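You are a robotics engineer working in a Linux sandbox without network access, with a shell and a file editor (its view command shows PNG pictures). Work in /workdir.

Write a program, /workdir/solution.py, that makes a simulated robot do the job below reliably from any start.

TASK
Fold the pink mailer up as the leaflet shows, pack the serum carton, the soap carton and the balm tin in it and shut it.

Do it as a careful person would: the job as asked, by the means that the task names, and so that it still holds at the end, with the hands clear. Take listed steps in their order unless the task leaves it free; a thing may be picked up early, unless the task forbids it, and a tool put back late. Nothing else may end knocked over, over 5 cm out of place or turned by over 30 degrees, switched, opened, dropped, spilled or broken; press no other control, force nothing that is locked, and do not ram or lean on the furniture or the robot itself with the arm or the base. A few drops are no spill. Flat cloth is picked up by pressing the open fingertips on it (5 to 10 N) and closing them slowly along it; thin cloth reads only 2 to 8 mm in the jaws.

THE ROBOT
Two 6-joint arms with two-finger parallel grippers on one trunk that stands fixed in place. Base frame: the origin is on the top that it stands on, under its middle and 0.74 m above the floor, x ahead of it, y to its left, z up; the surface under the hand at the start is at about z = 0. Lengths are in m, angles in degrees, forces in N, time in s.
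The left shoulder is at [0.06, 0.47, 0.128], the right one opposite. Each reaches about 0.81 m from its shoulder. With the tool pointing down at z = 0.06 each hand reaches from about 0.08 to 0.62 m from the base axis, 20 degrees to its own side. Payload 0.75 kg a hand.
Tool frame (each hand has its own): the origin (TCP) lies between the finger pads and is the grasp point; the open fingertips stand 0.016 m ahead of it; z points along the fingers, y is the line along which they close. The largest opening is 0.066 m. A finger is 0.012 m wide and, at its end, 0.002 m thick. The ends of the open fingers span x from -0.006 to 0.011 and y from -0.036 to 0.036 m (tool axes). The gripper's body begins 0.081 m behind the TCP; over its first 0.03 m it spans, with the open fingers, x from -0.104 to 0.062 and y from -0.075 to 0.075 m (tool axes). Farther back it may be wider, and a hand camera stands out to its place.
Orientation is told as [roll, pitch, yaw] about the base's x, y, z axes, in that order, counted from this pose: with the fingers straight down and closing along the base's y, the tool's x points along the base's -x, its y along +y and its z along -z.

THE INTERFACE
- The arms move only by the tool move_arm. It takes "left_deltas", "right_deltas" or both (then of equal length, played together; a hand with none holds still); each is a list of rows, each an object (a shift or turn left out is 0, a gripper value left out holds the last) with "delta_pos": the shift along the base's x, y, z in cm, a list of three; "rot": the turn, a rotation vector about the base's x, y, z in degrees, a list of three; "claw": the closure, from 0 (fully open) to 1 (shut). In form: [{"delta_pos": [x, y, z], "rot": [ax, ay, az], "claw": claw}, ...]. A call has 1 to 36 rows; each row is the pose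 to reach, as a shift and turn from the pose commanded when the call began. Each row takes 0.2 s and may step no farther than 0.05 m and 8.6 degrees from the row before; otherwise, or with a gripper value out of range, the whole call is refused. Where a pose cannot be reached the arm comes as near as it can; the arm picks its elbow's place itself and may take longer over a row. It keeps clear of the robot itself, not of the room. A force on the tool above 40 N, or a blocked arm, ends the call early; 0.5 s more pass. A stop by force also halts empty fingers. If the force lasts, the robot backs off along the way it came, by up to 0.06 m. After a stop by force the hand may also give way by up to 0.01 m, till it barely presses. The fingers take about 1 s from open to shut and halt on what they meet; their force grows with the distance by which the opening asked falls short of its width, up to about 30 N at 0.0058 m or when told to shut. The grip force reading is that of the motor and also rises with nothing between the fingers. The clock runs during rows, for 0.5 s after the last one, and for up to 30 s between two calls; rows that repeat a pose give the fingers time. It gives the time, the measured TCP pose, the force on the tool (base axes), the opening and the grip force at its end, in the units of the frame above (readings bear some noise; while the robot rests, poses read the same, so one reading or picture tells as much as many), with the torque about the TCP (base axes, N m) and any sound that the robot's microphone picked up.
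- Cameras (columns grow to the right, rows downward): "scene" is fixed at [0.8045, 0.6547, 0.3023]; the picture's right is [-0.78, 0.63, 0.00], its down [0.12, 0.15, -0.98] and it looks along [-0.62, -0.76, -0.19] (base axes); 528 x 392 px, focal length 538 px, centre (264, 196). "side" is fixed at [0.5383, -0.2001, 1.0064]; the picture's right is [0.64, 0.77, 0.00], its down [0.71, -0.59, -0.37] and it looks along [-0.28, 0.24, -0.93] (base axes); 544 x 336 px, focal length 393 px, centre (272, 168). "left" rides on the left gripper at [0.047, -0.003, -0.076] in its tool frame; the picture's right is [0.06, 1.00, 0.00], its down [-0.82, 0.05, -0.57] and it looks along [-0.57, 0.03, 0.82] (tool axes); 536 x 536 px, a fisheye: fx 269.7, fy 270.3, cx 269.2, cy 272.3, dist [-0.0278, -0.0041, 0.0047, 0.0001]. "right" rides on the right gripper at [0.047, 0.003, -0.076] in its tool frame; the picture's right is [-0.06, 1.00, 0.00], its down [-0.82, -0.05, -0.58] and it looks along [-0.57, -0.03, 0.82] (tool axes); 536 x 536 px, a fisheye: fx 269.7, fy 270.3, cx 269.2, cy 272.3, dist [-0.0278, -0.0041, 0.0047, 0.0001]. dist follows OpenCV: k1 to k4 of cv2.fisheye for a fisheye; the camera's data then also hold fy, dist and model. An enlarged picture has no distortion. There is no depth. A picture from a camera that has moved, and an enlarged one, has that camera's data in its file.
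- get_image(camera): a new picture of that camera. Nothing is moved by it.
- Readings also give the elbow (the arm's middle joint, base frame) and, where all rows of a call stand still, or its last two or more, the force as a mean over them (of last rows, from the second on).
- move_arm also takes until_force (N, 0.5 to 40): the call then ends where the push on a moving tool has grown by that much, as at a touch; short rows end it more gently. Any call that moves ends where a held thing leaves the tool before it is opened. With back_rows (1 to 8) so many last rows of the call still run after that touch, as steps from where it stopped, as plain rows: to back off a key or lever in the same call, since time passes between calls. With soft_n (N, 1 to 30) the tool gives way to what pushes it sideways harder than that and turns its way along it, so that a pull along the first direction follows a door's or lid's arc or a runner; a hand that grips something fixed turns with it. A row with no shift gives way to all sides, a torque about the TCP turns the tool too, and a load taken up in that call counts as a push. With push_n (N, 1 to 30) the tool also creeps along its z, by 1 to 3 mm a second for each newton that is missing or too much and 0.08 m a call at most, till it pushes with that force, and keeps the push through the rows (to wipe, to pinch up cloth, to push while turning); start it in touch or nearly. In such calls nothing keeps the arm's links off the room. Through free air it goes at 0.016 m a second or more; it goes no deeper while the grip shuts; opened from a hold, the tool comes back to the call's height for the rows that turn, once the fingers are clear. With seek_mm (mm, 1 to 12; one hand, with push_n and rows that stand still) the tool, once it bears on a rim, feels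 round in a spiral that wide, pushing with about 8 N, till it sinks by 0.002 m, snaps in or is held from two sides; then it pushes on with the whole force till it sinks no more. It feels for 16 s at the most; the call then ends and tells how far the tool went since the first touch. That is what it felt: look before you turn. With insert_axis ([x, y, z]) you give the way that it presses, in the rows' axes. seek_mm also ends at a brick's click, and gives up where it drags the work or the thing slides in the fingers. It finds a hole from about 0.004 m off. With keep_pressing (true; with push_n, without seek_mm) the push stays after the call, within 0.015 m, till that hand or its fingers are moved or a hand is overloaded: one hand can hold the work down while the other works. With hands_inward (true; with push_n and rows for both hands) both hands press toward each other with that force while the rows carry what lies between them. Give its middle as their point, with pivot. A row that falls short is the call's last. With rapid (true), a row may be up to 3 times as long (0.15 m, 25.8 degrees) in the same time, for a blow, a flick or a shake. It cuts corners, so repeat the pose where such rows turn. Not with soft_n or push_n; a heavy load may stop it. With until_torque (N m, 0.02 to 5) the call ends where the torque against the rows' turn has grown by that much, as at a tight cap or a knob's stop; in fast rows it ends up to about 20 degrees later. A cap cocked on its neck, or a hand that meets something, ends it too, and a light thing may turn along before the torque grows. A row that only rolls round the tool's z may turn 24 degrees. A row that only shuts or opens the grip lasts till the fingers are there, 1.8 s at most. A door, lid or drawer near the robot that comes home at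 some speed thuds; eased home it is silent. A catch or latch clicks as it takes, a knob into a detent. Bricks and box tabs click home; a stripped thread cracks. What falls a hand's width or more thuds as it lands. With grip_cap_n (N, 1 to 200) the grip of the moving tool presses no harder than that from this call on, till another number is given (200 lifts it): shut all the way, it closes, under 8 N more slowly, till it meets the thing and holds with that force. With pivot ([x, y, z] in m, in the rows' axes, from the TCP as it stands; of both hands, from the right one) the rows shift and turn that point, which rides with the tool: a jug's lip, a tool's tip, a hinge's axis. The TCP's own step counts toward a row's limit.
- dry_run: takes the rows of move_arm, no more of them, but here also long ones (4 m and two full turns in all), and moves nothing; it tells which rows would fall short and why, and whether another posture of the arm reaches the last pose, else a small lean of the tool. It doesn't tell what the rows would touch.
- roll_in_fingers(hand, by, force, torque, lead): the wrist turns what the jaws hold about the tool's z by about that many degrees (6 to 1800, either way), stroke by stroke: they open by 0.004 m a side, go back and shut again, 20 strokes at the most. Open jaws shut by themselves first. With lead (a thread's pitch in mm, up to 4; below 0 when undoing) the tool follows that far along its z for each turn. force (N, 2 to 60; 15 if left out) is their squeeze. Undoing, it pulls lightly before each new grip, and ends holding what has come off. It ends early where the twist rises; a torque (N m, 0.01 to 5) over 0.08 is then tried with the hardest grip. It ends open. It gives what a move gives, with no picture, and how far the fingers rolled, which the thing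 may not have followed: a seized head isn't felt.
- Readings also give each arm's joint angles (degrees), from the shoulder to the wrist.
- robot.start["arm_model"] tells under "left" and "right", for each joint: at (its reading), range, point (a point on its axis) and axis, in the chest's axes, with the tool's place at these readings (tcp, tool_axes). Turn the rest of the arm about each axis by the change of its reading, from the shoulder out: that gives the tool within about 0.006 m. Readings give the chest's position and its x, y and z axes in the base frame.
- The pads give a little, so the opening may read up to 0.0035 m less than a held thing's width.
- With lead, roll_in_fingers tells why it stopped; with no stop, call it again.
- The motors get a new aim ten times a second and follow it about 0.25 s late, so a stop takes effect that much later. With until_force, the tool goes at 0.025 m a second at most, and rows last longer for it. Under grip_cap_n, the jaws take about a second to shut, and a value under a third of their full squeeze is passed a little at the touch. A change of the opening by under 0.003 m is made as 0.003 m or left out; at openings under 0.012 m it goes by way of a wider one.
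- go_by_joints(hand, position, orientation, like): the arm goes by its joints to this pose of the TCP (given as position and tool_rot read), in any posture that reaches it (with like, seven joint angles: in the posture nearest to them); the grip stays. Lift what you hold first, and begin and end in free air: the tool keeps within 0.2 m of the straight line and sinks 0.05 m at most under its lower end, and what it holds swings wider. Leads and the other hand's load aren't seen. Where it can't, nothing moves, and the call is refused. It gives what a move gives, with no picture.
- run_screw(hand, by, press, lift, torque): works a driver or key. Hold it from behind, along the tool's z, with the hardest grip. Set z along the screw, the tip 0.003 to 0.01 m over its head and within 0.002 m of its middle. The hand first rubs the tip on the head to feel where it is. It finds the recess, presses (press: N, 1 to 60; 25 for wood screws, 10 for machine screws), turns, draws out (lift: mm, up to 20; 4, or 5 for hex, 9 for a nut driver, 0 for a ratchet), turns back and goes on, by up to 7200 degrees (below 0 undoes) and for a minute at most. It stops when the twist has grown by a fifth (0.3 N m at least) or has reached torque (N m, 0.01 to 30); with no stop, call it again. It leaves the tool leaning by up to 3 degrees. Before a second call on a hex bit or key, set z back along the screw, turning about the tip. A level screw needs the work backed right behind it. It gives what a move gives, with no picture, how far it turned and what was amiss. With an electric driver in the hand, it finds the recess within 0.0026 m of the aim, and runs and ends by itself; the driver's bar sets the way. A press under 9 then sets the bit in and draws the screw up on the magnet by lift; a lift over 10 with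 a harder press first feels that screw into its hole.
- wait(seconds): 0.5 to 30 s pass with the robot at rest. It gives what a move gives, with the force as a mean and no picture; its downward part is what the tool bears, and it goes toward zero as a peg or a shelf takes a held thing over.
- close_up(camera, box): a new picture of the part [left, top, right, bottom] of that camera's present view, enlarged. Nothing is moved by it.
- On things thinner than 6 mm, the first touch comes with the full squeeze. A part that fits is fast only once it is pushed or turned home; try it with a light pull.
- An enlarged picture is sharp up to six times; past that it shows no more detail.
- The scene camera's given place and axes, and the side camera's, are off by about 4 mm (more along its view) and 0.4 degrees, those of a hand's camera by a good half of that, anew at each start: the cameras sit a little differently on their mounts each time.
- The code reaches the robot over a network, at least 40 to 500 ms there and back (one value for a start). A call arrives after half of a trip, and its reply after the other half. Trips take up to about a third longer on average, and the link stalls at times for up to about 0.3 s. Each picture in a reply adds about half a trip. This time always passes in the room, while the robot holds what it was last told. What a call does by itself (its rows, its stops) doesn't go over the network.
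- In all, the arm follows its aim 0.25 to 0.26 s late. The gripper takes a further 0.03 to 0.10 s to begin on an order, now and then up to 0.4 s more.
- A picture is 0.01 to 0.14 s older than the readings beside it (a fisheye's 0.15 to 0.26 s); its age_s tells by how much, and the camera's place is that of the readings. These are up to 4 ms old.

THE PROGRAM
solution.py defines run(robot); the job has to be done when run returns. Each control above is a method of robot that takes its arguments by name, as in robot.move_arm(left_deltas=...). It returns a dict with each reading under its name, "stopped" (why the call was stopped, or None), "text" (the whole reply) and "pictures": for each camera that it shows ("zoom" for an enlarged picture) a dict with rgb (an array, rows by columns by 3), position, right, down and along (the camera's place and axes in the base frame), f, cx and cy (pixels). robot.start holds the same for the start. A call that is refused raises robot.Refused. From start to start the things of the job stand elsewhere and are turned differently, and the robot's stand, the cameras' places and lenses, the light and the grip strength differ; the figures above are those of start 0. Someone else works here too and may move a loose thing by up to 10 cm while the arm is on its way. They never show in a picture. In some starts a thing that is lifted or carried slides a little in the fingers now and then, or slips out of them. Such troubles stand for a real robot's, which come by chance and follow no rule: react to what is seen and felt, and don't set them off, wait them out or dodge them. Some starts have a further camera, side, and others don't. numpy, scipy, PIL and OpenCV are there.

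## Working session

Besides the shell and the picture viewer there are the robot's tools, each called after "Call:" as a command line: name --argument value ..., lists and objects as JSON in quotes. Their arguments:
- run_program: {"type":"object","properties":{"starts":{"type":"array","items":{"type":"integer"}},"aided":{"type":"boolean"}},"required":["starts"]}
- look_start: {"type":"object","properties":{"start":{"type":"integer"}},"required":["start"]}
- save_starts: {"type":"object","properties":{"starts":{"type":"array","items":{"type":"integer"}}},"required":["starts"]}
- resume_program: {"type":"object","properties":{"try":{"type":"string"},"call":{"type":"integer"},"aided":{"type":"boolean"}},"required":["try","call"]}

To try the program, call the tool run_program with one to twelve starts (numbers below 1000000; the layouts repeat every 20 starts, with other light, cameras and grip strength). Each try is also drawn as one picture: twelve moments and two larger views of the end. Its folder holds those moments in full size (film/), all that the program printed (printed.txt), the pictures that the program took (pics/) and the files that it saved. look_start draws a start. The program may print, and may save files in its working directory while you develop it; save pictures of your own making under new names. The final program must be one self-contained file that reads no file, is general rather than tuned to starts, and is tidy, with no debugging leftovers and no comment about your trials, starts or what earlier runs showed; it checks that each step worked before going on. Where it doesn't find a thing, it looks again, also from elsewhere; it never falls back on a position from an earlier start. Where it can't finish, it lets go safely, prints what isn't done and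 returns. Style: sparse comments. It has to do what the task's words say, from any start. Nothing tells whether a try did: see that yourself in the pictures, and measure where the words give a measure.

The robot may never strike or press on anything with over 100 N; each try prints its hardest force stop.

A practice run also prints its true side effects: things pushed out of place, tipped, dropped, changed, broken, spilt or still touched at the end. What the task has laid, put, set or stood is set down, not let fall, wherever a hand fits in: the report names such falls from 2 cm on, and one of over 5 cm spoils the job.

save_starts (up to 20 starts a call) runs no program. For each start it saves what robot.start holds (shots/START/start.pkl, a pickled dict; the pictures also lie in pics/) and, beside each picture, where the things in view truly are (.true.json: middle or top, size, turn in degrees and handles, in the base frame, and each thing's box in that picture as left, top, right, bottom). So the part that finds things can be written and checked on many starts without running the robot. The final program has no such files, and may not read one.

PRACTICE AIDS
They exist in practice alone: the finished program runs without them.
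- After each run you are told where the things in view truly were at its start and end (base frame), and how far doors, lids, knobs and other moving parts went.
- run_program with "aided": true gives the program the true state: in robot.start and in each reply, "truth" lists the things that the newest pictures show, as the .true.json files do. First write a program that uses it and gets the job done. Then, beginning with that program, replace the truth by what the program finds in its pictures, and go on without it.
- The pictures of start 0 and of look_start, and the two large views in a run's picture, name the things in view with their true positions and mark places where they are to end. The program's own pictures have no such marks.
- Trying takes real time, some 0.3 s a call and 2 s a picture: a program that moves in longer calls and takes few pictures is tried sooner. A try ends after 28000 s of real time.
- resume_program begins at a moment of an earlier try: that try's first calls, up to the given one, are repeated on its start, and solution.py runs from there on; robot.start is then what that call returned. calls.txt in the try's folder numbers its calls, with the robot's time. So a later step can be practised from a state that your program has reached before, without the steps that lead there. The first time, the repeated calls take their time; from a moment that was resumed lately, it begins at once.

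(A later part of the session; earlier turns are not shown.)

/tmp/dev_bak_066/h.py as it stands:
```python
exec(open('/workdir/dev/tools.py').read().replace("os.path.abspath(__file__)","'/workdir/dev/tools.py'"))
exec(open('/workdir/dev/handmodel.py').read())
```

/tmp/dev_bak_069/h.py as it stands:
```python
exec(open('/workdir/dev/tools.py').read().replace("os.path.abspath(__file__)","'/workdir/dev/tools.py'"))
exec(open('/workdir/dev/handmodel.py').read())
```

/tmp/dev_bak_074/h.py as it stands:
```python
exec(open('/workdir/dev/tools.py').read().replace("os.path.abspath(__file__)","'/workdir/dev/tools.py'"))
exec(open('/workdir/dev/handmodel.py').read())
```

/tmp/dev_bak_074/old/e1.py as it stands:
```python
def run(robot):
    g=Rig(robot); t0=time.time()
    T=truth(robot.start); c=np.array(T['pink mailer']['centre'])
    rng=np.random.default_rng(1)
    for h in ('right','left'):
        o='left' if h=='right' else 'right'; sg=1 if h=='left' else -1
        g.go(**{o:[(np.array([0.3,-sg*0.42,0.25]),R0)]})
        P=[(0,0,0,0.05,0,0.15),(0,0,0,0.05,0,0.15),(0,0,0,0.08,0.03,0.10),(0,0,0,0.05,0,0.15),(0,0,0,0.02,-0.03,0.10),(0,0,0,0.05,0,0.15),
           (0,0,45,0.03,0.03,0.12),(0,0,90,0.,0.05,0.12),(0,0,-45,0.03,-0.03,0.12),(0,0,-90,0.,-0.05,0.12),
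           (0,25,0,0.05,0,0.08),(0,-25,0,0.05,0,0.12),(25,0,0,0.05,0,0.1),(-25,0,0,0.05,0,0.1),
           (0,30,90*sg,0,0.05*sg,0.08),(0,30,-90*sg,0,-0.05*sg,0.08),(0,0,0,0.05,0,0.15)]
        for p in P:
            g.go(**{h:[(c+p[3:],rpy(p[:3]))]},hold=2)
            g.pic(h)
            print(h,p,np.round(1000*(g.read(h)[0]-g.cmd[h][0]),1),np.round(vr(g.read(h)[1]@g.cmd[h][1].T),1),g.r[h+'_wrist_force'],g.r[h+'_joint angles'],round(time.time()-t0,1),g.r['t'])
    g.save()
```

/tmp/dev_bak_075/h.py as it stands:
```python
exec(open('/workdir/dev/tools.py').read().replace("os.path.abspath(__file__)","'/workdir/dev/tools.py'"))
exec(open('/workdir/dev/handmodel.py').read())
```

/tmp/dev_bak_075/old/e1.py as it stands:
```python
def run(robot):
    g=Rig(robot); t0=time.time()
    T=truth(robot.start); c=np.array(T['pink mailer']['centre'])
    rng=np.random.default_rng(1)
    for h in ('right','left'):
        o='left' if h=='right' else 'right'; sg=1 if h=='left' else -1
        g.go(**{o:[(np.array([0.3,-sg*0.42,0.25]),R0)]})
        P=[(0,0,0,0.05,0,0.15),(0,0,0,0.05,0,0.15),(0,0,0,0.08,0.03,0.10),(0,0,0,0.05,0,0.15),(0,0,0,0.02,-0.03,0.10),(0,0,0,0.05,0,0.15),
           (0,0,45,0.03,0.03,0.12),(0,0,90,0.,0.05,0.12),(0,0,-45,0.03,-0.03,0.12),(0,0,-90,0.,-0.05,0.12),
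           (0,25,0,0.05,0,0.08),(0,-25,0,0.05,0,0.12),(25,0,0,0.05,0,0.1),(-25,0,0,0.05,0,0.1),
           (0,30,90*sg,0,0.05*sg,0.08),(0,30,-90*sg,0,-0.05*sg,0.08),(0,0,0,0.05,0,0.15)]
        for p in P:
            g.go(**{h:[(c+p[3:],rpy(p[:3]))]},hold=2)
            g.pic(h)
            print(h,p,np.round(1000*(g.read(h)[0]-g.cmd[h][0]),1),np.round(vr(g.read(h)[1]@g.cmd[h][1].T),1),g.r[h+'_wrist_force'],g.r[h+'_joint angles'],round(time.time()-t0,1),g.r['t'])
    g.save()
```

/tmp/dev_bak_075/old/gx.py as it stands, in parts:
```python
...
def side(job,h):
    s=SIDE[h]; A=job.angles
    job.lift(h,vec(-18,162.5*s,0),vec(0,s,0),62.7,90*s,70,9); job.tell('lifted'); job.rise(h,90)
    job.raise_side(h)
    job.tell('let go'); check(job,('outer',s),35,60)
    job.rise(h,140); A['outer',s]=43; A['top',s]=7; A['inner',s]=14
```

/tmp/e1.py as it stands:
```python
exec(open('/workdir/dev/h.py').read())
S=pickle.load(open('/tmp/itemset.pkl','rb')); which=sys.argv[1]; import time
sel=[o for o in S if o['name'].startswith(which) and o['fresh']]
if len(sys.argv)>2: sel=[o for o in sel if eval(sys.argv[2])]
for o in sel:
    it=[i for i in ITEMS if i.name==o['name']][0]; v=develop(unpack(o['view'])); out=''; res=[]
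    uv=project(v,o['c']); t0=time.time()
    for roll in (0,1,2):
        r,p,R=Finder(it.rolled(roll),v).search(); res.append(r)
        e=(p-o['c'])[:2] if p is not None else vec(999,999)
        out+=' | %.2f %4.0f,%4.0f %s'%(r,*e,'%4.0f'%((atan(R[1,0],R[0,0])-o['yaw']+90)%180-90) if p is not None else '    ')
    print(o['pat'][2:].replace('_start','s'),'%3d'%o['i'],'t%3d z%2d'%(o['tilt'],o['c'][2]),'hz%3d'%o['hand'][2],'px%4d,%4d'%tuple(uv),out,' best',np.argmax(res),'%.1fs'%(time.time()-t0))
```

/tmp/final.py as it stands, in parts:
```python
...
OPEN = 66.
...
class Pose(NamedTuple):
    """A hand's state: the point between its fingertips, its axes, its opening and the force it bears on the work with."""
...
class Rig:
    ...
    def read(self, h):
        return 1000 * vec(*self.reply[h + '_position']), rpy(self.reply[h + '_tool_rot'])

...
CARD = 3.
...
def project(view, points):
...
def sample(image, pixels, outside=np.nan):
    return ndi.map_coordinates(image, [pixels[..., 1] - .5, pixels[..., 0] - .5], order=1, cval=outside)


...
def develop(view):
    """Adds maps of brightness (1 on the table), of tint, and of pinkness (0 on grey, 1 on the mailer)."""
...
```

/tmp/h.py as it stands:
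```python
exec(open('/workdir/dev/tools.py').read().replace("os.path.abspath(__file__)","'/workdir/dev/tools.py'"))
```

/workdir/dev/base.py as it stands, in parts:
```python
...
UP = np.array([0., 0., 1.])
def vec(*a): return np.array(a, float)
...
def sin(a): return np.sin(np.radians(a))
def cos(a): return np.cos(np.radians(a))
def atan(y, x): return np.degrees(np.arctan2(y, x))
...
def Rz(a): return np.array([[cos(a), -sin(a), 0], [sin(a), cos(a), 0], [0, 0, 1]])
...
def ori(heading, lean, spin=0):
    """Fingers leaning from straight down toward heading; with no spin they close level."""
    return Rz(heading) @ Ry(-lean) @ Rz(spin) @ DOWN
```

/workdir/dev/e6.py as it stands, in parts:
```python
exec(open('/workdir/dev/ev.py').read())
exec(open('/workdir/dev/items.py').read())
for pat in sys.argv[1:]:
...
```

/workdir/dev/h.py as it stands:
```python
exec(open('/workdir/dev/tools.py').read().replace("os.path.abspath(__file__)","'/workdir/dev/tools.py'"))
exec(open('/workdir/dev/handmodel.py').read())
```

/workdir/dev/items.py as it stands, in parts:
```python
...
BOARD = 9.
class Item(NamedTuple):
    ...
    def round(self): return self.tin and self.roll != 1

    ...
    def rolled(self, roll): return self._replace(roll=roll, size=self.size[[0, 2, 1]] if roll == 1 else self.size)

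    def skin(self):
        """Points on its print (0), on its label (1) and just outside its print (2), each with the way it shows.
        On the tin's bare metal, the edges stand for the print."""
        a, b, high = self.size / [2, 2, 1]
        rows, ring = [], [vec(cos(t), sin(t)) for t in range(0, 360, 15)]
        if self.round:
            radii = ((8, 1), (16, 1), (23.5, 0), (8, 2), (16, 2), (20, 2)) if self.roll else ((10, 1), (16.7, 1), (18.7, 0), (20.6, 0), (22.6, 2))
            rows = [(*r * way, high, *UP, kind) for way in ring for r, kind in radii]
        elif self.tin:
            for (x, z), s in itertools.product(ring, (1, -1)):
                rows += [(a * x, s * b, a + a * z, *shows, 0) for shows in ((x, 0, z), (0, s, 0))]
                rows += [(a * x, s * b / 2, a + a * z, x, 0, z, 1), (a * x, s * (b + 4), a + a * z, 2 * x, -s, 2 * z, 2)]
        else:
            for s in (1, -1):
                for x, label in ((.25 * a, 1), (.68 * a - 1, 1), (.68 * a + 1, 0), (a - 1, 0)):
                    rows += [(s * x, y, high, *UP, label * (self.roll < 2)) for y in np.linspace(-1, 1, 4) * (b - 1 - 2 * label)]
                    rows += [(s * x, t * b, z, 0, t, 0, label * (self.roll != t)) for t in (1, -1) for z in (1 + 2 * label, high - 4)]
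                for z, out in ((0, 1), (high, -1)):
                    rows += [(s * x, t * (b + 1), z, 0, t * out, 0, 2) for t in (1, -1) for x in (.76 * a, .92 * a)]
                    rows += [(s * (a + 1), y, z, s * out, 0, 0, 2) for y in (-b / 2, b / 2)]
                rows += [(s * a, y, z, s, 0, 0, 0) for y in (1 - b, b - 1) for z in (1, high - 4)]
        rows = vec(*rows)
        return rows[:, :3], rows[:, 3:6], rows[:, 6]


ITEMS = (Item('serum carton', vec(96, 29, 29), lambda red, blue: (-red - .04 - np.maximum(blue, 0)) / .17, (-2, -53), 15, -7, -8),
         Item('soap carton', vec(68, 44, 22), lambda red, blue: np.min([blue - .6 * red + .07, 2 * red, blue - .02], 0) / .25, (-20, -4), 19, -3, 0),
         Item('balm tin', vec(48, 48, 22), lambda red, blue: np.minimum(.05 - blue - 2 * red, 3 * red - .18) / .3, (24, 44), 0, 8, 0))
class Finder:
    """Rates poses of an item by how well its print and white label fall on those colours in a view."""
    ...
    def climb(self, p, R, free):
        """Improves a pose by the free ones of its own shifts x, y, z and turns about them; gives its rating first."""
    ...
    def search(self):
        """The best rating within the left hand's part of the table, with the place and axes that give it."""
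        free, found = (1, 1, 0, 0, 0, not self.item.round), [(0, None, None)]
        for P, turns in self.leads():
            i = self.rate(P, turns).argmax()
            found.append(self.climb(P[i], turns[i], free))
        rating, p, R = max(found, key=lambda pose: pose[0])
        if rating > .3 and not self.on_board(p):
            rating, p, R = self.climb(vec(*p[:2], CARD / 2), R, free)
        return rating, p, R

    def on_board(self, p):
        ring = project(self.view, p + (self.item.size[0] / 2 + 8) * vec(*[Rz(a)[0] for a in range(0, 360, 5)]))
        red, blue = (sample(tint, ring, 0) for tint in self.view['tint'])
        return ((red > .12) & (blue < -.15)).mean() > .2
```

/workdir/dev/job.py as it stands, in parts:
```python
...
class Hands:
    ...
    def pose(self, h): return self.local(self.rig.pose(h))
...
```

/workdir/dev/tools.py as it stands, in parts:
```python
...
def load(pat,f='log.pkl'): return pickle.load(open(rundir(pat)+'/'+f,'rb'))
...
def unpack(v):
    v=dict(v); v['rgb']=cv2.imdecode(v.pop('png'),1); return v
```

```bash
cd /workdir; cat > /tmp/e2.py <<'E'
exec(open('/workdir/dev/h.py').read())
S=pickle.load(open('/tmp/itemset.pkl','rb')); rows=[]
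for o in S:
    if not o['fresh']: continue
    it=[i for i in ITEMS if i.name==o['name']][0]; roll=int(round(o['tilt']/90))
    if abs(o['tilt']-90*roll)>8: continue
    it=it.rolled(roll); z=o['c'][2]-it.size[2]/2
    if z>11: continue
    v=develop(unpack(o['view'])); uv=project(v,o['c'])
    if uv[1]<25 or uv.max()>500: continue
    F=Finder(it,v); best=[]
    for h in (9,1.5):
        c=[]
        for a in (0,180):
            R=Rz(o['yaw']+a); p=o['c']+(o['c']-v['position'])/(o['c']-v['position'])[2]*(h-z); p[2]=h
            c.append(F.climb(p,R,(1,1,0,0,0,not it.round)))
        best.append(max(c,key=lambda x:x[0]))
    p=best[0][1]
    ring = project(v, p + (it.size[0] / 2 + 8) * vec(*[Rz(a)[0] for a in range(0, 360, 5)]))
    red, blue = (sample(tint, ring, 0) for tint in v['tint']); w=((red > .12) & (blue < -.15)).mean()
    rows.append((o['name'][:4],roll,z>6,o['hand'][2]<80,w,best[0][0],best[1][0],o['pat'],o['i']))
import itertools
for k,g in itertools.groupby(sorted(rows),key=lambda r:r[:4]):
    g=list(g); w=np.array([r[4:7] for r in g]); d=w[:,1]-w[:,2]
    print(k,len(g),'wood %.2f %.2f %.2f'%tuple(np.percentile(w[:,0],[0,50,100])),' board-table %.2f %.2f %.2f'%tuple(np.percentile(d,[0,50,100])),' true rating %.2f %.2f %.2f'%tuple(np.percentile(w[:,1 if k[2] else 2],[0,50,100])), ' score %.2f %.2f'%tuple(np.percentile(d+.5*(w[:,0]-.4),[0,100])))
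E
python3 /tmp/e2.py
```

```text
('balm', 0, np.False_, np.False_) 4 wood 0.00 0.00 0.18  board-table -0.14 -0.13 -0.12  true rating 0.77 0.80 0.82  score -0.34 -0.23
('balm', 0, np.False_, np.True_) 3 wood 0.00 0.19 0.19  board-table -0.29 -0.29 -0.26  true rating 0.90 0.91 0.94  score -0.49 -0.36
('balm', 0, np.True_, np.False_) 28 wood 0.42 0.81 1.00  board-table -0.01 0.04 0.08  true rating 0.36 0.69 0.83  score -0.00 0.37
('balm', 0, np.True_, np.True_) 25 wood 0.72 0.89 0.94  board-table 0.06 0.27 0.31  true rating 0.86 0.96 0.98  score 0.30 0.57
('balm', 1, np.False_, np.False_) 13 wood 0.00 0.00 0.01  board-table -0.05 -0.00 0.04  true rating 0.26 0.35 0.62  score -0.25 -0.16
('balm', 2, np.False_, np.False_) 23 wood 0.00 0.00 0.24  board-table -0.14 -0.06 -0.02  true rating 0.67 0.75 0.82  score -0.32 -0.16
('balm', 2, np.True_, np.False_) 15 wood 0.40 0.72 1.00  board-table -0.14 -0.08 -0.04  true rating 0.51 0.81 0.91  score -0.04 0.18
('seru', 0, np.False_, np.False_) 9 wood 0.00 0.26 0.32  board-table -0.16 -0.07 -0.04  true rating 0.58 0.64 0.80  score -0.26 -0.09
('seru', 0, np.False_, np.True_) 9 wood 0.00 0.15 0.24  board-table -0.24 -0.18 -0.12  true rating 0.63 0.79 0.84  score -0.44 -0.23
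('seru', 0, np.True_, np.False_) 26 wood 0.40 0.55 0.90  board-table -0.04 0.00 0.07  true rating 0.54 0.65 0.79  score -0.01 0.24
('seru', 0, np.True_, np.True_) 25 wood 0.39 0.49 0.72  board-table -0.10 0.10 0.21  true rating 0.49 0.85 0.92  score -0.08 0.25
('seru', 1, np.False_, np.False_) 12 wood 0.00 0.08 0.31  board-table -0.09 -0.07 -0.01  true rating 0.49 0.69 0.77  score -0.26 -0.14
('seru', 1, np.False_, np.True_) 12 wood 0.00 0.08 0.19  board-table -0.26 -0.19 -0.07  true rating 0.60 0.83 0.89  score -0.45 -0.27
('seru', 1, np.True_, np.False_) 1 wood 0.35 0.35 0.35  board-table -0.00 -0.00 -0.00  true rating 0.73 0.73 0.73  score -0.03 -0.03
('seru', 1, np.True_, np.True_) 1 wood 0.29 0.29 0.29  board-table 0.03 0.03 0.03  true rating 0.82 0.82 0.82  score -0.03 -0.03
('seru', 2, np.False_, np.False_) 12 wood 0.00 0.00 0.26  board-table -0.15 -0.07 -0.05  true rating 0.69 0.83 0.89  score -0.35 -0.12
('seru', 2, np.False_, np.True_) 1 wood 0.00 0.00 0.00  board-table 0.00 0.00 0.00  true rating 0.01 0.01 0.01  score -0.20 -0.20
('soap', 0, np.False_, np.False_) 16 wood 0.00 0.10 0.31  board-table -0.14 -0.10 -0.06  true rating 0.77 0.79 0.84  score -0.31 -0.10
('soap', 0, np.False_, np.True_) 7 wood 0.00 0.08 0.25  board-table -0.32 -0.30 -0.13  true rating 0.80 0.91 0.94  score -0.52 -0.29
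('soap', 0, np.True_, np.False_) 23 wood 0.75 0.79 0.79  board-table -0.07 0.06 0.11  true rating 0.85 0.91 0.94  score 0.12 0.30
('soap', 0, np.True_, np.True_) 24 wood 0.60 0.69 0.74  board-table -0.05 0.18 0.31  true rating 0.77 0.95 1.00  score 0.12 0.45
('soap', 1, np.False_, np.False_) 18 wood 0.00 0.31 0.40  board-table -0.20 -0.11 -0.03  true rating 0.64 0.81 0.90  score -0.40 -0.11
('soap', 1, np.False_, np.True_) 4 wood 0.22 0.24 0.28  board-table -0.30 -0.27 -0.27  true rating 0.97 0.98 0.99  score -0.36 -0.33
('soap', 2, np.False_, np.False_) 29 wood 0.00 0.32 0.33  board-table -0.13 -0.09 -0.01  true rating 0.81 0.90 0.95  score -0.32 -0.10
('soap', 2, np.False_, np.True_) 27 wood 0.00 0.24 0.29  board-table -0.20 -0.15 -0.09  true rating 0.81 0.89 0.99  score -0.40 -0.17
```

```bash
cd /workdir; python3 - <<'E'
p='dev/items.py'; s=open(p).read()
a=s.index("        rating, p, R = max(found"); 
s=s[:a]+'''        rating, p, R = max(found, key=lambda pose: pose[0])
        if rating > .3:
            sight = p - self.view['position']
            lower = self.climb(p + sight * (CARD / 2 - BOARD) / sight[2], R, free)
            if lower[0] > rating + (self.wood_round(p) - .22) / 2:
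                return lower
        return rating, p, R

    def wood_round(self, p):
        ring = project(self.view, p + (self.item.size[0] / 2 + 8) * vec(*[Rz(a)[0] for a in range(0, 360, 5)]))
        red, blue = (sample(tint, ring, 0) for tint in self.view['tint'])
        return ((red > .12) & (blue < -.15)).mean()
'''
s=s.replace("(23.5, 0)","(22.7, 0)").replace("(20, 2))","(19.5, 2))")
open(p,'w').write(s)
E
python3 /tmp/e1.py balm "o['pat'][:3]=='076' and o['tilt']>10" | awk 'NR%2==0' | head -80
```

```text
6s100 132 t133 z27 hz150 px 243,  68  | 0.00  999, 999      | 0.70   37, 361  -82 | 0.44   27, 399   14  best 1 2.1s
6s100 134 t133 z27 hz150 px 324, 180  | 0.00  999, 999      | 0.65  165, 178   60 | 0.61   19,  77   14  best 1 2.1s
6s100 136 t133 z27 hz149 px 228, -25  | 0.00  999, 999      | 0.61  148, 263   26 | 0.48  181, 240   14  best 1 2.1s
6s100 146 t133 z27 hz153 px 241,  71  | 0.00  999, 999      | 0.61  188, 432   78 | 0.43   24, 403   14  best 1 2.1s
6s100 153 t133 z27 hz149 px 241,  71  | 0.00  999, 999      | 0.54  -24, 264  -48 | 0.44   22, 396   14  best 1 2.1s
6s100 156 t133 z27 hz152 px 323,  88  | 0.00  999, 999      | 0.74  165, 257   80 | 0.47  155, 409   14  best 1 2.0s
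6s100 161 t133 z27 hz150 px 208, -60  | 0.00  999, 999      | 0.61  214, 263   10 | 0.42  186, 385   14  best 1 2.2s
6s100 174 t133 z27 hz148 px 245,  72  | 0.00  999, 999      | 0.74   34, 357  -82 | 0.44  -88, 334   14  best 1 2.2s
6s101 112 t 86 z24 hz150 px 345,  59  | 0.00  999, 999      | 0.68  102, 307  -81 | 0.52   60,   5   11  best 1 2.1s
6s101 114 t 86 z24 hz151 px 382, 114  | 0.00  999, 999      | 0.71  232, 137   59 | 0.48  -58, 135   11  best 1 2.1s
6s101 116 t 86 z24 hz149 px 305,  17  | 0.00  999, 999      | 0.66  263, 344   60 | 0.44  158, 386   11  best 1 2.1s
6s101 125 t 86 z24 hz151 px 324,  46  | 0.00  999, 999      | 0.60 -111, 208  -20 | 0.43  257, 122   11  best 1 2.0s
6s101 136 t 86 z24 hz152 px 400,  61  | 0.00  999, 999      | 0.70  233, 218   76 | 0.53   61,   3   11  best 1 2.0s
6s101 143 t 86 z24 hz149 px 401,  63  | 0.00  999, 999      | 0.67  232, 219   75 | 0.51   59,   3   11  best 1 2.0s
6s102 182 t 52 z47 hz150 px 225,  62  | 0.65   -3,  -2  -23 | 0.77    4,  61   -8 | 0.45  167, 322  -23  best 1 2.0s
6s103 100 t 86 z27 hz150 px 256,  66  | 0.00  999, 999      | 0.72   45, 372   83 | 0.47   36, 418   -1  best 1 2.1s
6s103 102 t 86 z27 hz151 px 324, 173  | 0.00  999, 999      | 0.53  -37,-119  -15 | 0.45  -92, 235   -1  best 1 2.1s
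6s103 104 t 86 z27 hz150 px 241, -19  | 0.00  999, 999      | 0.64  122, 253   22 | 0.44  101, 430   -1  best 1 2.0s
6s103 111 t 86 z27 hz149 px 240, -20  | 0.00  999, 999      | 0.63  122, 252   22 | 0.44  102, 429   -1  best 1 2.1s
6s103 128 t 86 z27 hz150 px 257,  66  | 0.00  999, 999      | 0.71   44, 374   84 | 0.45   33, 414   -1  best 1 2.2s
6s93  51 t180 z14 hz149 px 303,  -5  | 0.00  999, 999      | 0.57 -124, 278  -26 | 0.44  248, 190    4  best 1 2.2s
6s93  53 t180 z14 hz149 px 271, -75  | 0.00  999, 999      | 0.53  239, 292   10 | 0.41  252, 429    4  best 1 2.1s
6s93  55 t180 z14 hz150 px 331,  37  | 0.00  999, 999      | 0.57   51,  65    6 | 0.81    1,  -1    4  best 2 1.9s
6s93  60 t180 z14 hz151 px 272, -74  | 0.00  999, 999      | 0.52  -77, 416  -34 | 0.41  251, 429    4  best 1 1.7s
6s93  66 t180 z14 hz149 px 281,  22  | 0.00  999, 999      | 0.59   89, 382  -84 | 0.73    0,  -0    4  best 2 1.8s
6s93  70 t180 z14 hz149 px 301, -28  | 0.00  999, 999      | 0.51  234, 399   54 | 0.44  275, 427    4  best 1 2.1s
6s93  80 t180 z14 hz150 px 279,  23  | 0.00  999, 999      | 0.55   88, 389  -88 | 0.79    1,   0    4  best 2 2.0s
6s94 124 t180 z14 hz151 px 262,  45  | 0.00  999, 999      | 0.65   70, 374   31 | 0.78   -4,  -1  -52  best 2 1.8s
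6s94 126 t180 z14 hz152 px 302, 143  | 0.00  999, 999      | 0.61  203, 201   -9 | 0.86   -3,  -1  -52  best 2 2.1s
6s94 128 t180 z14 hz150 px 270, -24  | 0.00  999, 999      | 0.65  154, 276  -38 | 0.46  209, 265  -52  best 1 2.0s
6s94 135 t180 z14 hz149 px 271, -24  | 0.00  999, 999      | 0.66  152, 274  -36 | 0.46  209, 263  -52  best 1 2.1s
6s94 147 t180 z14 hz150 px 303, 146  | 0.00  999, 999      | 0.57  200, 201   -9 | 0.82   -3,  -1  -52  best 2 2.1s
6s95  60 t180 z14 hz151 px 251,  46  | 0.00  999, 999      | 0.55  203, 465  -25 | 0.78   -0,  -1   84  best 2 2.0s
6s95  62 t180 z14 hz149 px 296, 156  | 0.00  999, 999      | 0.54  186, 206  -54 | 0.73   -0,   0   84  best 2 2.1s
6s95  64 t180 z14 hz150 px 263, -28  | 0.00  999, 999      | 0.59  126, 278  -75 | 0.48  211, 395   84  best 1 2.1s
6s95  68 t180 z14 hz149 px 235, -67  | 0.00  999, 999      | 0.57  199, 294   88 | 0.43  213, 431   84  best 1 2.0s
6s95  70 t180 z14 hz151 px 311,  70  | 0.00  999, 999      | 0.62  180, 272  -32 | 0.79   -1,   0   84  best 2 2.1s
6s95  75 t180 z14 hz148 px 237, -67  | 0.00  999, 999      | 0.56  226, 292   78 | 0.43  213, 429   84  best 1 2.0s
6s95  82 t180 z14 hz151 px 235, -65  | 0.00  999, 999      | 0.61  216, 292   80 | 0.43  213, 429   84  best 1 2.1s
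6s96  58 t 15 z16 hz148 px 243, 102  | 0.71    1,  -3  -40 | 0.63 -194, 166  -66 | 0.46  188,  74  -40  best 0 2.0s
6s97  91 t180 z11 hz150 px 244, 100  | 0.00  999, 999      | 0.66  191, 100   36 | 0.84   -6,   3   33  best 2 2.0s
6s97  93 t180 z11 hz148 px 236,   0  | 0.00  999, 999      | 0.62  207, 170   34 | 0.42  183, 287   33  best 1 2.1s
6s97  95 t180 z11 hz152 px 404, 144  | 0.00  999, 999      | 0.68  171, 177  -82 | 0.74   -1,  -2   33  best 2 2.1s
6s97  99 t180 z11 hz153 px 322, 143  | 0.00  999, 999      | 0.78  173, 347  -82 | 0.82   -3,   2   33  best 2 2.2s
6s97 103 t180 z11 hz151 px 223,  60  | 0.00  999, 999      | 0.71  193, 280   81 | 0.81   -8,   5   33  best 2 2.2s
6s97 121 t180 z11 hz148 px 237,  -1  | 0.00  999, 999      | 0.64  234, 170   25 | 0.40  183, 288   33  best 1 2.0s
6s98 110 t180 z20 hz150 px 375, 192  | 0.00  999, 999      | 0.73   38, 223  -74 | 0.96    1,  -1   22  best 2 2.2s
6s98 112 t180 z20 hz150 px 455, 202  | 0.00  999, 999      | 0.75  173,  43   66 | 0.55    0,   2   22  best 1 2.1s
6s98 114 t180 z20 hz150 px 225, 126  | 0.00  999, 999      | 0.60   85,  93   51 | 0.90    0,  -0   22  best 2 2.1s
6s98 123 t180 z20 hz149 px 261, 168  | 0.00  999, 999      | 0.57  226, 140   63 | 0.90    1,  -1   22  best 2 2.1s
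6s98 125 t180 z20 hz150 px 265,  50  | 0.00  999, 999      | 0.57  169, 118   30 | 0.89    0,  -1   22  best 2 2.2s
6s98 142 t180 z20 hz149 px 227, 126  | 0.00  999, 999      | 0.60   85,  94   52 | 0.89    0,  -0   22  best 2 2.2s
6s98 152 t180 z20 hz149 px 376, 193  | 0.00  999, 999      | 0.73   38, 219  -74 | 0.95    1,  -1   22  best 2 2.1s
6s99  92 t 76 z46 hz149 px 239,   7  | 0.00  999, 999      | 0.60  235, 282   37 | 0.44  179, 385   -3  best 1 2.1s
6s99  94 t 76 z46 hz150 px 222, -69  | 0.00  999, 999      | 0.60 -139, 387  -33 | 0.44 -133, 144   -3  best 1 2.2s
6s99  96 t 76 z46 hz153 px 345,  97  | 0.22  -11,   2   -3 | 0.73  154, 239   63 | 0.45 -114,  58   -3  best 1 2.1s
6s99  99 t 76 z46 hz150 px 244,   4  | 0.00  999, 999      | 0.67 -191, 249  -24 | 0.43  179, 387   -3  best 1 2.2s
6s99 103 t 76 z46 hz148 px 347,  94  | 0.22  -11,   2   -3 | 0.73  155, 240   63 | 0.52 -109,  59   -3  best 1 2.2s
6s99 129 t 76 z46 hz149 px 218, -68  | 0.00  999, 999      | 0.61  187, 258    1 | 0.43 -133, 143   -3  best 1 2.1s
```

```bash
cd /workdir; sed -i '/^import itertools$/d' dev/base.py; cat > dev/items.py <<'E'


# ---------------------------------------------------------------- the things to pack

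BOARD = 9.


class Item(NamedTuple):
    name: str
    size: np.ndarray
    ink: callable   # how much a tint is that of its print
    spot: tuple     # its place in the box
    lean: float     # the hand leans away from the lid and tilts away from what is beside it
    tilt: float
    off: float      # where it is gripped along its length
    roll: int = 0   # the quarter turns about its length that a fall has given it

    @property
    def round(self): return self.size[0] == self.size[1]

    @property
    def grip(self): return Pose(vec(self.off, 0, 9), ori(180, self.lean, 180), min(self.size[1] + 26, OPEN))

    def ways(self):
        """Upright, upside down and, for a carton, on its side."""
        return [self, self._replace(roll=2)] + [self._replace(roll=1, size=self.size[[0, 2, 1]])] * (not self.round)

    def skin(self):
        """Points on its print (0), on its label (1) and just off its print (2), each with the way it shows."""
        a, b, high = self.size / [2, 2, 1]
        if self.round:
            rings = ([18.7, 20.6], [10, 16.7], [22.6]) if self.roll == 0 else ([22.7], [8, 16], [8, 16, 19.5])
            rows = [(r * cos(t), r * sin(t), high, *UP, kind) for t in range(0, 360, 15) for kind in range(3) for r in rings[kind]]
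        else:
            rows = []
            for s in (1, -1):
                for x, label in ((.25 * a, 1), (.68 * a - 1, 1), (.68 * a + 1, 0), (a - 1, 0)):
                    rows += [(s * x, y, high, *UP, label * (self.roll < 2)) for y in np.linspace(-1, 1, 4) * (b - 1 - 2 * label)]
                    rows += [(s * x, t * b, z, 0, t, 0, label * (self.roll != t)) for t in (1, -1) for z in (1 + 2 * label, high - 4)]
                for z, out in ((0, 1), (high, -1)):
                    rows += [(s * x, t * (b + 1), z, 0, t * out, 0, 2) for t in (1, -1) for x in (.76 * a, .92 * a)]
                    rows += [(s * (a + 1), y, z, s * out, 0, 0, 2) for y in (-b / 2, b / 2)]
                rows += [(s * a, y, z, s, 0, 0, 0) for y in (1 - b, b - 1) for z in (1, high - 4)]
        rows = vec(*rows)
        return rows[:, :3], rows[:, 3:6], rows[:, 6]


ITEMS = (Item('serum carton', vec(96, 29, 29), lambda red, blue: (-red - .04 - np.maximum(blue, 0)) / .17, (-2, -53), 15, -7, -8),
         Item('soap carton', vec(68, 44, 22), lambda red, blue: np.min([blue - .6 * red + .07, 2 * red, blue - .02], 0) / .25, (-20, -4), 19, -3, 0),
         Item('balm tin', vec(48, 48, 22), lambda red, blue: np.minimum(.05 - blue - 2 * red, 3 * red - .18) / .3, (24, 44), 0, 8, 0))


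class Finder:
    """Rates poses of an item by how well its print and white label fall on those colours in a view.
    The tin's bare underside has no print, so there the picture's edges stand for it."""

    def __init__(self, item, view):
        red, blue = view['tint']
        self.item, self.view, self.skin, self.bare = item, view, item.skin(), item.round and item.roll
        self.ink = item.ink(red, blue).clip(0, 1) * (view['light'] > .16)
        self.white = (1.4 - np.hypot(red, blue) / .22).clip(0, 1) * (view['light'] / .5).clip(.3, 1)
        if self.bare:
            slopes = [ndi.gaussian_gradient_magnitude(c, 1) for c in (np.log(view['light'] + .3), red / 2, blue / 2)]
            self.ink = (np.linalg.norm(slopes, axis=0) / .025 - .3).clip(0, 1)

    def rate(self, P, R):
        points, normals, kinds = self.skin
        points, normals = P[:, None] + points @ R.swapaxes(1, 2), normals @ R.swapaxes(1, 2)
        sight, at = self.view['position'] - points, project(self.view, points)
        weight = ((normals * sight).sum(-1) / np.linalg.norm(sight, axis=-1)).clip(1e-6, .4)
        ink, white, spill = (np.average(sample(image, at[:, kinds == k], 0), 1, weight[:, kinds == k])
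                             for k, image in enumerate((self.ink, self.white, self.ink)))
        if self.bare:
            return .83 * ink * np.sqrt(white) * (1 - spill)
        return (ink if self.item.roll == 2 else np.sqrt(ink * white)) * (1 - .3 * spill)

    def climb(self, p, R, free):
        """Improves a pose by the free ones of its own shifts x, y, z and turns about them; gives its rating first."""
        moves = np.stack(np.meshgrid(*[(0, 1, -1) if f else (0,) for f in free]), -1).reshape(-1, 6)
        for step in (4, 4, 2, 2, 2, 2, 1, 1, 1, 1, .5, .5, .5, .25, .25):
            P, turns = p + step * moves[:, :3] @ R.T, R @ Rotation.from_rotvec(step * moves[:, 3:], degrees=True).as_matrix()
            rating = self.rate(P, turns)
            p, R = P[rating.argmax()], turns[rating.argmax()]
        return rating.max(), p, R

    def patches(self):
        """The middles of the largest patches of its print within the left hand's part of the table."""
        x, y = np.meshgrid(np.arange(100, 480, 2.), np.arange(-180, 460, 2.))
        top = sample(self.ink, project(self.view, np.stack([x, y, 0 * x + BOARD + self.item.size[2]], -1)), 0)
        if self.bare:
            r = np.hypot(*np.mgrid[-24:25:2, -24:25:2])
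            ring, disc = abs(r - 22) < 1.2, r < 18
            top = ndi.correlate(top, ring / ring.sum() - disc / disc.sum())
        blobs = ndi.label(cv2.dilate(top, np.ones((3, 3))) > .4)[0]
        return [vec(x[blobs == k].mean(), y[blobs == k].mean(), BOARD) for k in 1 + np.argsort(-np.bincount(blobs.ravel())[1:])[:5]]

    def search(self):
        """The best rating on the board or beside it, with the place and axes that give it."""
        carton = not self.item.round
        arm = .42 * self.item.size[0] * carton * (self.item.roll < 2)
        free, found = (1, 1, 0, 0, 0, carton), [(0, None, None)]
        shifts = np.stack(np.meshgrid(*[np.arange(-8, 9, 4) if carton else np.arange(-20, 21, 2)] * 2, 0), -1).reshape(-1, 3)
        turns = np.repeat([Rz(a) for a in range(0, 360 if carton else 1, 6)], len(shifts), 0)
        for patch in self.patches():
            P = patch + arm * turns[:, :, 0] + np.resize(shifts, (len(turns), 3))
            i = self.rate(P, turns).argmax()
            found.append(self.climb(P[i], turns[i], free))
        rating, p, R = max(found, key=lambda pose: pose[0])
        if rating > .3:
            sight = p - self.view['position']
            lower = self.climb(p + sight * (CARD / 2 - BOARD) / sight[2], R, free)
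            if lower[0] > rating + (self.wood_round(p) - .22) / 2:
                return lower
        return rating, p, R

    def wood_round(self, p):
        ring = project(self.view, p + (self.item.size[0] / 2 + 8) * vec(*[Rz(a)[0] for a in range(0, 360, 5)]))
        red, blue = (sample(tint, ring, 0) for tint in self.view['tint'])
        return ((red > .12) & (blue < -.15)).mean()


def spotted(item, view):
    """The item the way it lies, its place and its axes; None if the view does not show it."""
    (rating, p, R), way = max(((Finder(way, view).search(), way) for way in item.ways()), key=lambda found: found[0][0])
    spotted.rating = rating  # dev
    return (way, p, R) if rating > .55 else None
E
cat > /tmp/e3.py <<'E'
exec(open('/workdir/dev/h.py').read())
S=pickle.load(open('/tmp/itemset.pkl','rb')); import collections; C=collections.Counter()
for o in S:
    it=[i for i in ITEMS if i.name==o['name']][0]; v=develop(unpack(o['view'])); uv=project(v,o['c'])
    roll=int(round(o['tilt']/90)); plain=abs(o['tilt']-90*roll)<16 and not(it.round and roll==1); inview=uv[1]>28 and uv.max()<500
    zb=o['c'][2]-(it.size[1] if roll==1 else it.size[2])/2; plain&=zb<12
    f=spotted(it,v); tag=(o['name'][:4],roll if plain else 'odd','in' if inview else 'out')
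    if f is None: res='none'
    else:
        e=(f[1]-o['c'])[:2]; dy=(atan(f[2][1,0],f[2][0,0])-o['yaw']+90)%180-90; dy*=not it.round
        res='ok' if np.linalg.norm(e)<7.5 and abs(dy)<8 and (f[0].roll==roll or it.name[1]!='o') else 'BAD'
        if res=='ok' and abs(f[1][2]-zb)>5: res='z'
    C[tag+(res,)]+=1
    if res in('BAD','z') and plain or res=='none' and inview and plain: print(o['pat'],o['i'],tag,res,'%.2f'%spotted.rating,'hz%d'%o['hand'][2],uv.round(),f and (f[0].roll,e.round(),round(dy),f[1][2]),o['fresh'])
for k in sorted(C,key=str): print(k,C[k])
E
time python3 /tmp/e3.py
```

```text
075_start80 39 ('seru', 0, 'in') BAD 0.70 hz150 [340. 187.] (0, array([-8., -2.]), 0, np.float64(9.0)) True
075_start81 38 ('soap', 0, 'in') BAD 0.99 hz56 [280. 209.] (0, array([8., 1.]), 0, np.float64(9.0)) True
075_start82 41 ('seru', 0, 'in') none 0.51 hz55 [156. 215.] None True
075_start83 39 ('seru', 0, 'in') none 0.54 hz150 [354. 197.] None True
075_start89 42 ('seru', 1, 'in') none 0.48 hz148 [243.  62.] None True
075_start89 50 ('seru', 1, 'in') none 0.44 hz150 [243.  63.] None True
075_start89 61 ('seru', 1, 'in') BAD 0.56 hz149 [242.  65.] (1, array([ 35., -25.]), -86, np.float64(1.5)) True
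075_start89 62 ('seru', 1, 'in') BAD 0.59 hz46 [319. 297.] (0, array([-1., 10.]), -3, np.float64(1.5)) True
076_start100 89 ('seru', 2, 'in') none 0.00 hz48 [243. 204.] None True
076_start100 93 ('seru', 2, 'in') BAD 0.78 hz149 [280. 150.] (2, array([ 9., -5.]), 0, np.float64(1.5000000000000009)) True
076_start100 98 ('seru', 2, 'in') BAD 0.68 hz148 [236.  38.] (2, array([-4., -7.]), 0, np.float64(1.5)) True
076_start100 105 ('seru', 2, 'in') BAD 0.68 hz150 [237.  36.] (2, array([-4., -7.]), 0, np.float64(1.5)) True
076_start100 118 ('soap', 0, 'in') BAD 0.81 hz56 [277. 216.] (0, array([ -0., -11.]), 0, np.float64(1.5)) True
076_start102 128 ('soap', 0, 'in') BAD 0.85 hz54 [261. 217.] (0, array([-35.,   2.]), 2, np.float64(9.0)) False
076_start102 129 ('soap', 0, 'in') BAD 0.91 hz55 [204. 195.] (0, array([-35.,   2.]), 2, np.float64(9.0)) False
076_start102 131 ('soap', 1, 'in') none 0.48 hz150 [252.  42.] None True
076_start102 132 ('soap', 1, 'in') none 0.51 hz151 [292.  96.] None True
076_start102 134 ('soap', 1, 'in') BAD 0.64 hz151 [368. 179.] (1, array([-2., 12.]), 0, np.float64(1.4999999999999991)) True
076_start103 31 ('seru', 0, 'in') z 0.58 hz149 [252.  92.] (0, array([1., 3.]), -2, np.float64(9.0)) True
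076_start103 41 ('soap', 2, 'in') BAD 0.80 hz149 [271.  76.] (2, array([10., -1.]), 0, np.float64(1.5)) True
076_start93 30 ('seru', 0, 'in') none 0.55 hz148 [255.  74.] None True
076_start93 47 ('balm', 0, 'in') none 0.35 hz149 [175. 237.] None True
076_start94 43 ('seru', 1, 'in') none 0.50 hz151 [248.  44.] None True
076_start94 80 ('soap', 2, 'in') BAD 0.79 hz151 [261. 114.] (2, array([-10.,   1.]), 2, np.float64(9.0)) True
076_start94 119 ('balm', 0, 'in') none 0.53 hz150 [177. 228.] None True
076_start95 54 ('balm', 0, 'in') none 0.51 hz150 [193. 231.] None True
076_start95 55 ('balm', 0, 'in') none 0.50 hz150 [350. 277.] None True
076_start96 36 ('seru', 1, 'in') none 0.51 hz149 [251.  35.] None True
076_start97 29 ('seru', 0, 'in') BAD 0.80 hz54 [245. 225.] (0, array([-7., -2.]), 1, np.float64(9.0)) True
076_start97 34 ('seru', 0, 'in') BAD 0.71 hz50 [270. 241.] (0, array([-8.,  1.]), 1, np.float64(1.4999999999999991)) True
076_start97 40 ('soap', 0, 'in') BAD 0.78 hz54 [247. 213.] (0, array([-9.,  0.]), 0, np.float64(9.0)) True
076_start97 47 ('soap', 0, 'in') BAD 0.81 hz49 [274. 221.] (0, array([-5., -8.]), 0, np.float64(1.5)) True
076_start97 83 ('soap', 0, 'in') BAD 0.81 hz49 [270. 226.] (0, array([-6., -5.]), 0, np.float64(1.5)) True
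076_start97 88 ('balm', 0, 'in') BAD 0.58 hz150 [169. 219.] (0, array([-7.,  2.]), 0, np.float64(9.0)) True
076_start97 89 ('balm', 0, 'in') BAD 0.87 hz54 [245. 193.] (0, array([-8.,  2.]), 0, np.float64(9.0)) True
076_start97 96 ('balm', 2, 'in') BAD 0.68 hz149 [220.  60.] (2, array([-7.,  5.]), 0, np.float64(1.5)) True
076_start97 103 ('balm', 2, 'in') BAD 0.67 hz151 [223.  61.] (2, array([-8.,  5.]), 0, np.float64(1.5000000000000009)) True
076_start98 53 ('soap', 1, 'in') z 0.71 hz57 [302. 224.] (1, array([ 1., -0.]), -1, np.float64(9.0)) True
076_start98 62 ('soap', 1, 'in') z 0.68 hz50 [300. 227.] (1, array([1., 1.]), 0, np.float64(9.0)) True
076_start98 83 ('soap', 1, 'in') none 0.55 hz150 [343. 126.] None True
076_start98 85 ('soap', 1, 'in') BAD 0.59 hz151 [410. 173.] (2, array([5., 3.]), 0, np.float64(1.5)) True
076_start98 112 ('balm', 2, 'in') none 0.45 hz150 [455. 202.] None True
076_start98 133 ('balm', 2, 'in') none 0.45 hz149 [456. 202.] None True
('balm', 'odd', 'in', 'none') 28
('balm', 'odd', 'in', 'z') 1
('balm', 'odd', 'out', 'none') 24
('balm', 0, 'in', 'BAD') 2
('balm', 0, 'in', 'none') 4
('balm', 0, 'in', 'ok') 58
('balm', 2, 'in', 'BAD') 2
('balm', 2, 'in', 'none') 2
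('balm', 2, 'in', 'ok') 34
('balm', 2, 'out', 'none') 23
('balm', 2, 'out', 'ok') 3
('seru', 'odd', 'in', 'BAD') 14
('seru', 'odd', 'out', 'BAD') 2
('seru', 'odd', 'out', 'none') 12
('seru', 0, 'in', 'BAD') 3
('seru', 0, 'in', 'none') 3
('seru', 0, 'in', 'ok') 62
('seru', 0, 'in', 'z') 1
('seru', 1, 'in', 'BAD') 2
('seru', 1, 'in', 'none') 4
('seru', 1, 'in', 'ok') 20
('seru', 1, 'out', 'none') 4
('seru', 2, 'in', 'BAD') 3
('seru', 2, 'in', 'none') 1
('seru', 2, 'in', 'ok') 9
('seru', 2, 'out', 'none') 5
('soap', 'odd', 'out', 'BAD') 1
('soap', 0, 'in', 'BAD') 7
('soap', 0, 'in', 'ok') 66
('soap', 1, 'in', 'BAD') 2
('soap', 1, 'in', 'none') 3
('soap', 1, 'in', 'ok') 15
('soap', 1, 'in', 'z') 2
('soap', 1, 'out', 'none') 7
('soap', 2, 'in', 'BAD') 2
('soap', 2, 'in', 'ok') 64
('soap', 2, 'out', 'none') 13
real	1m57.480s
user	1m46.131s
sys	0m10.101s
```

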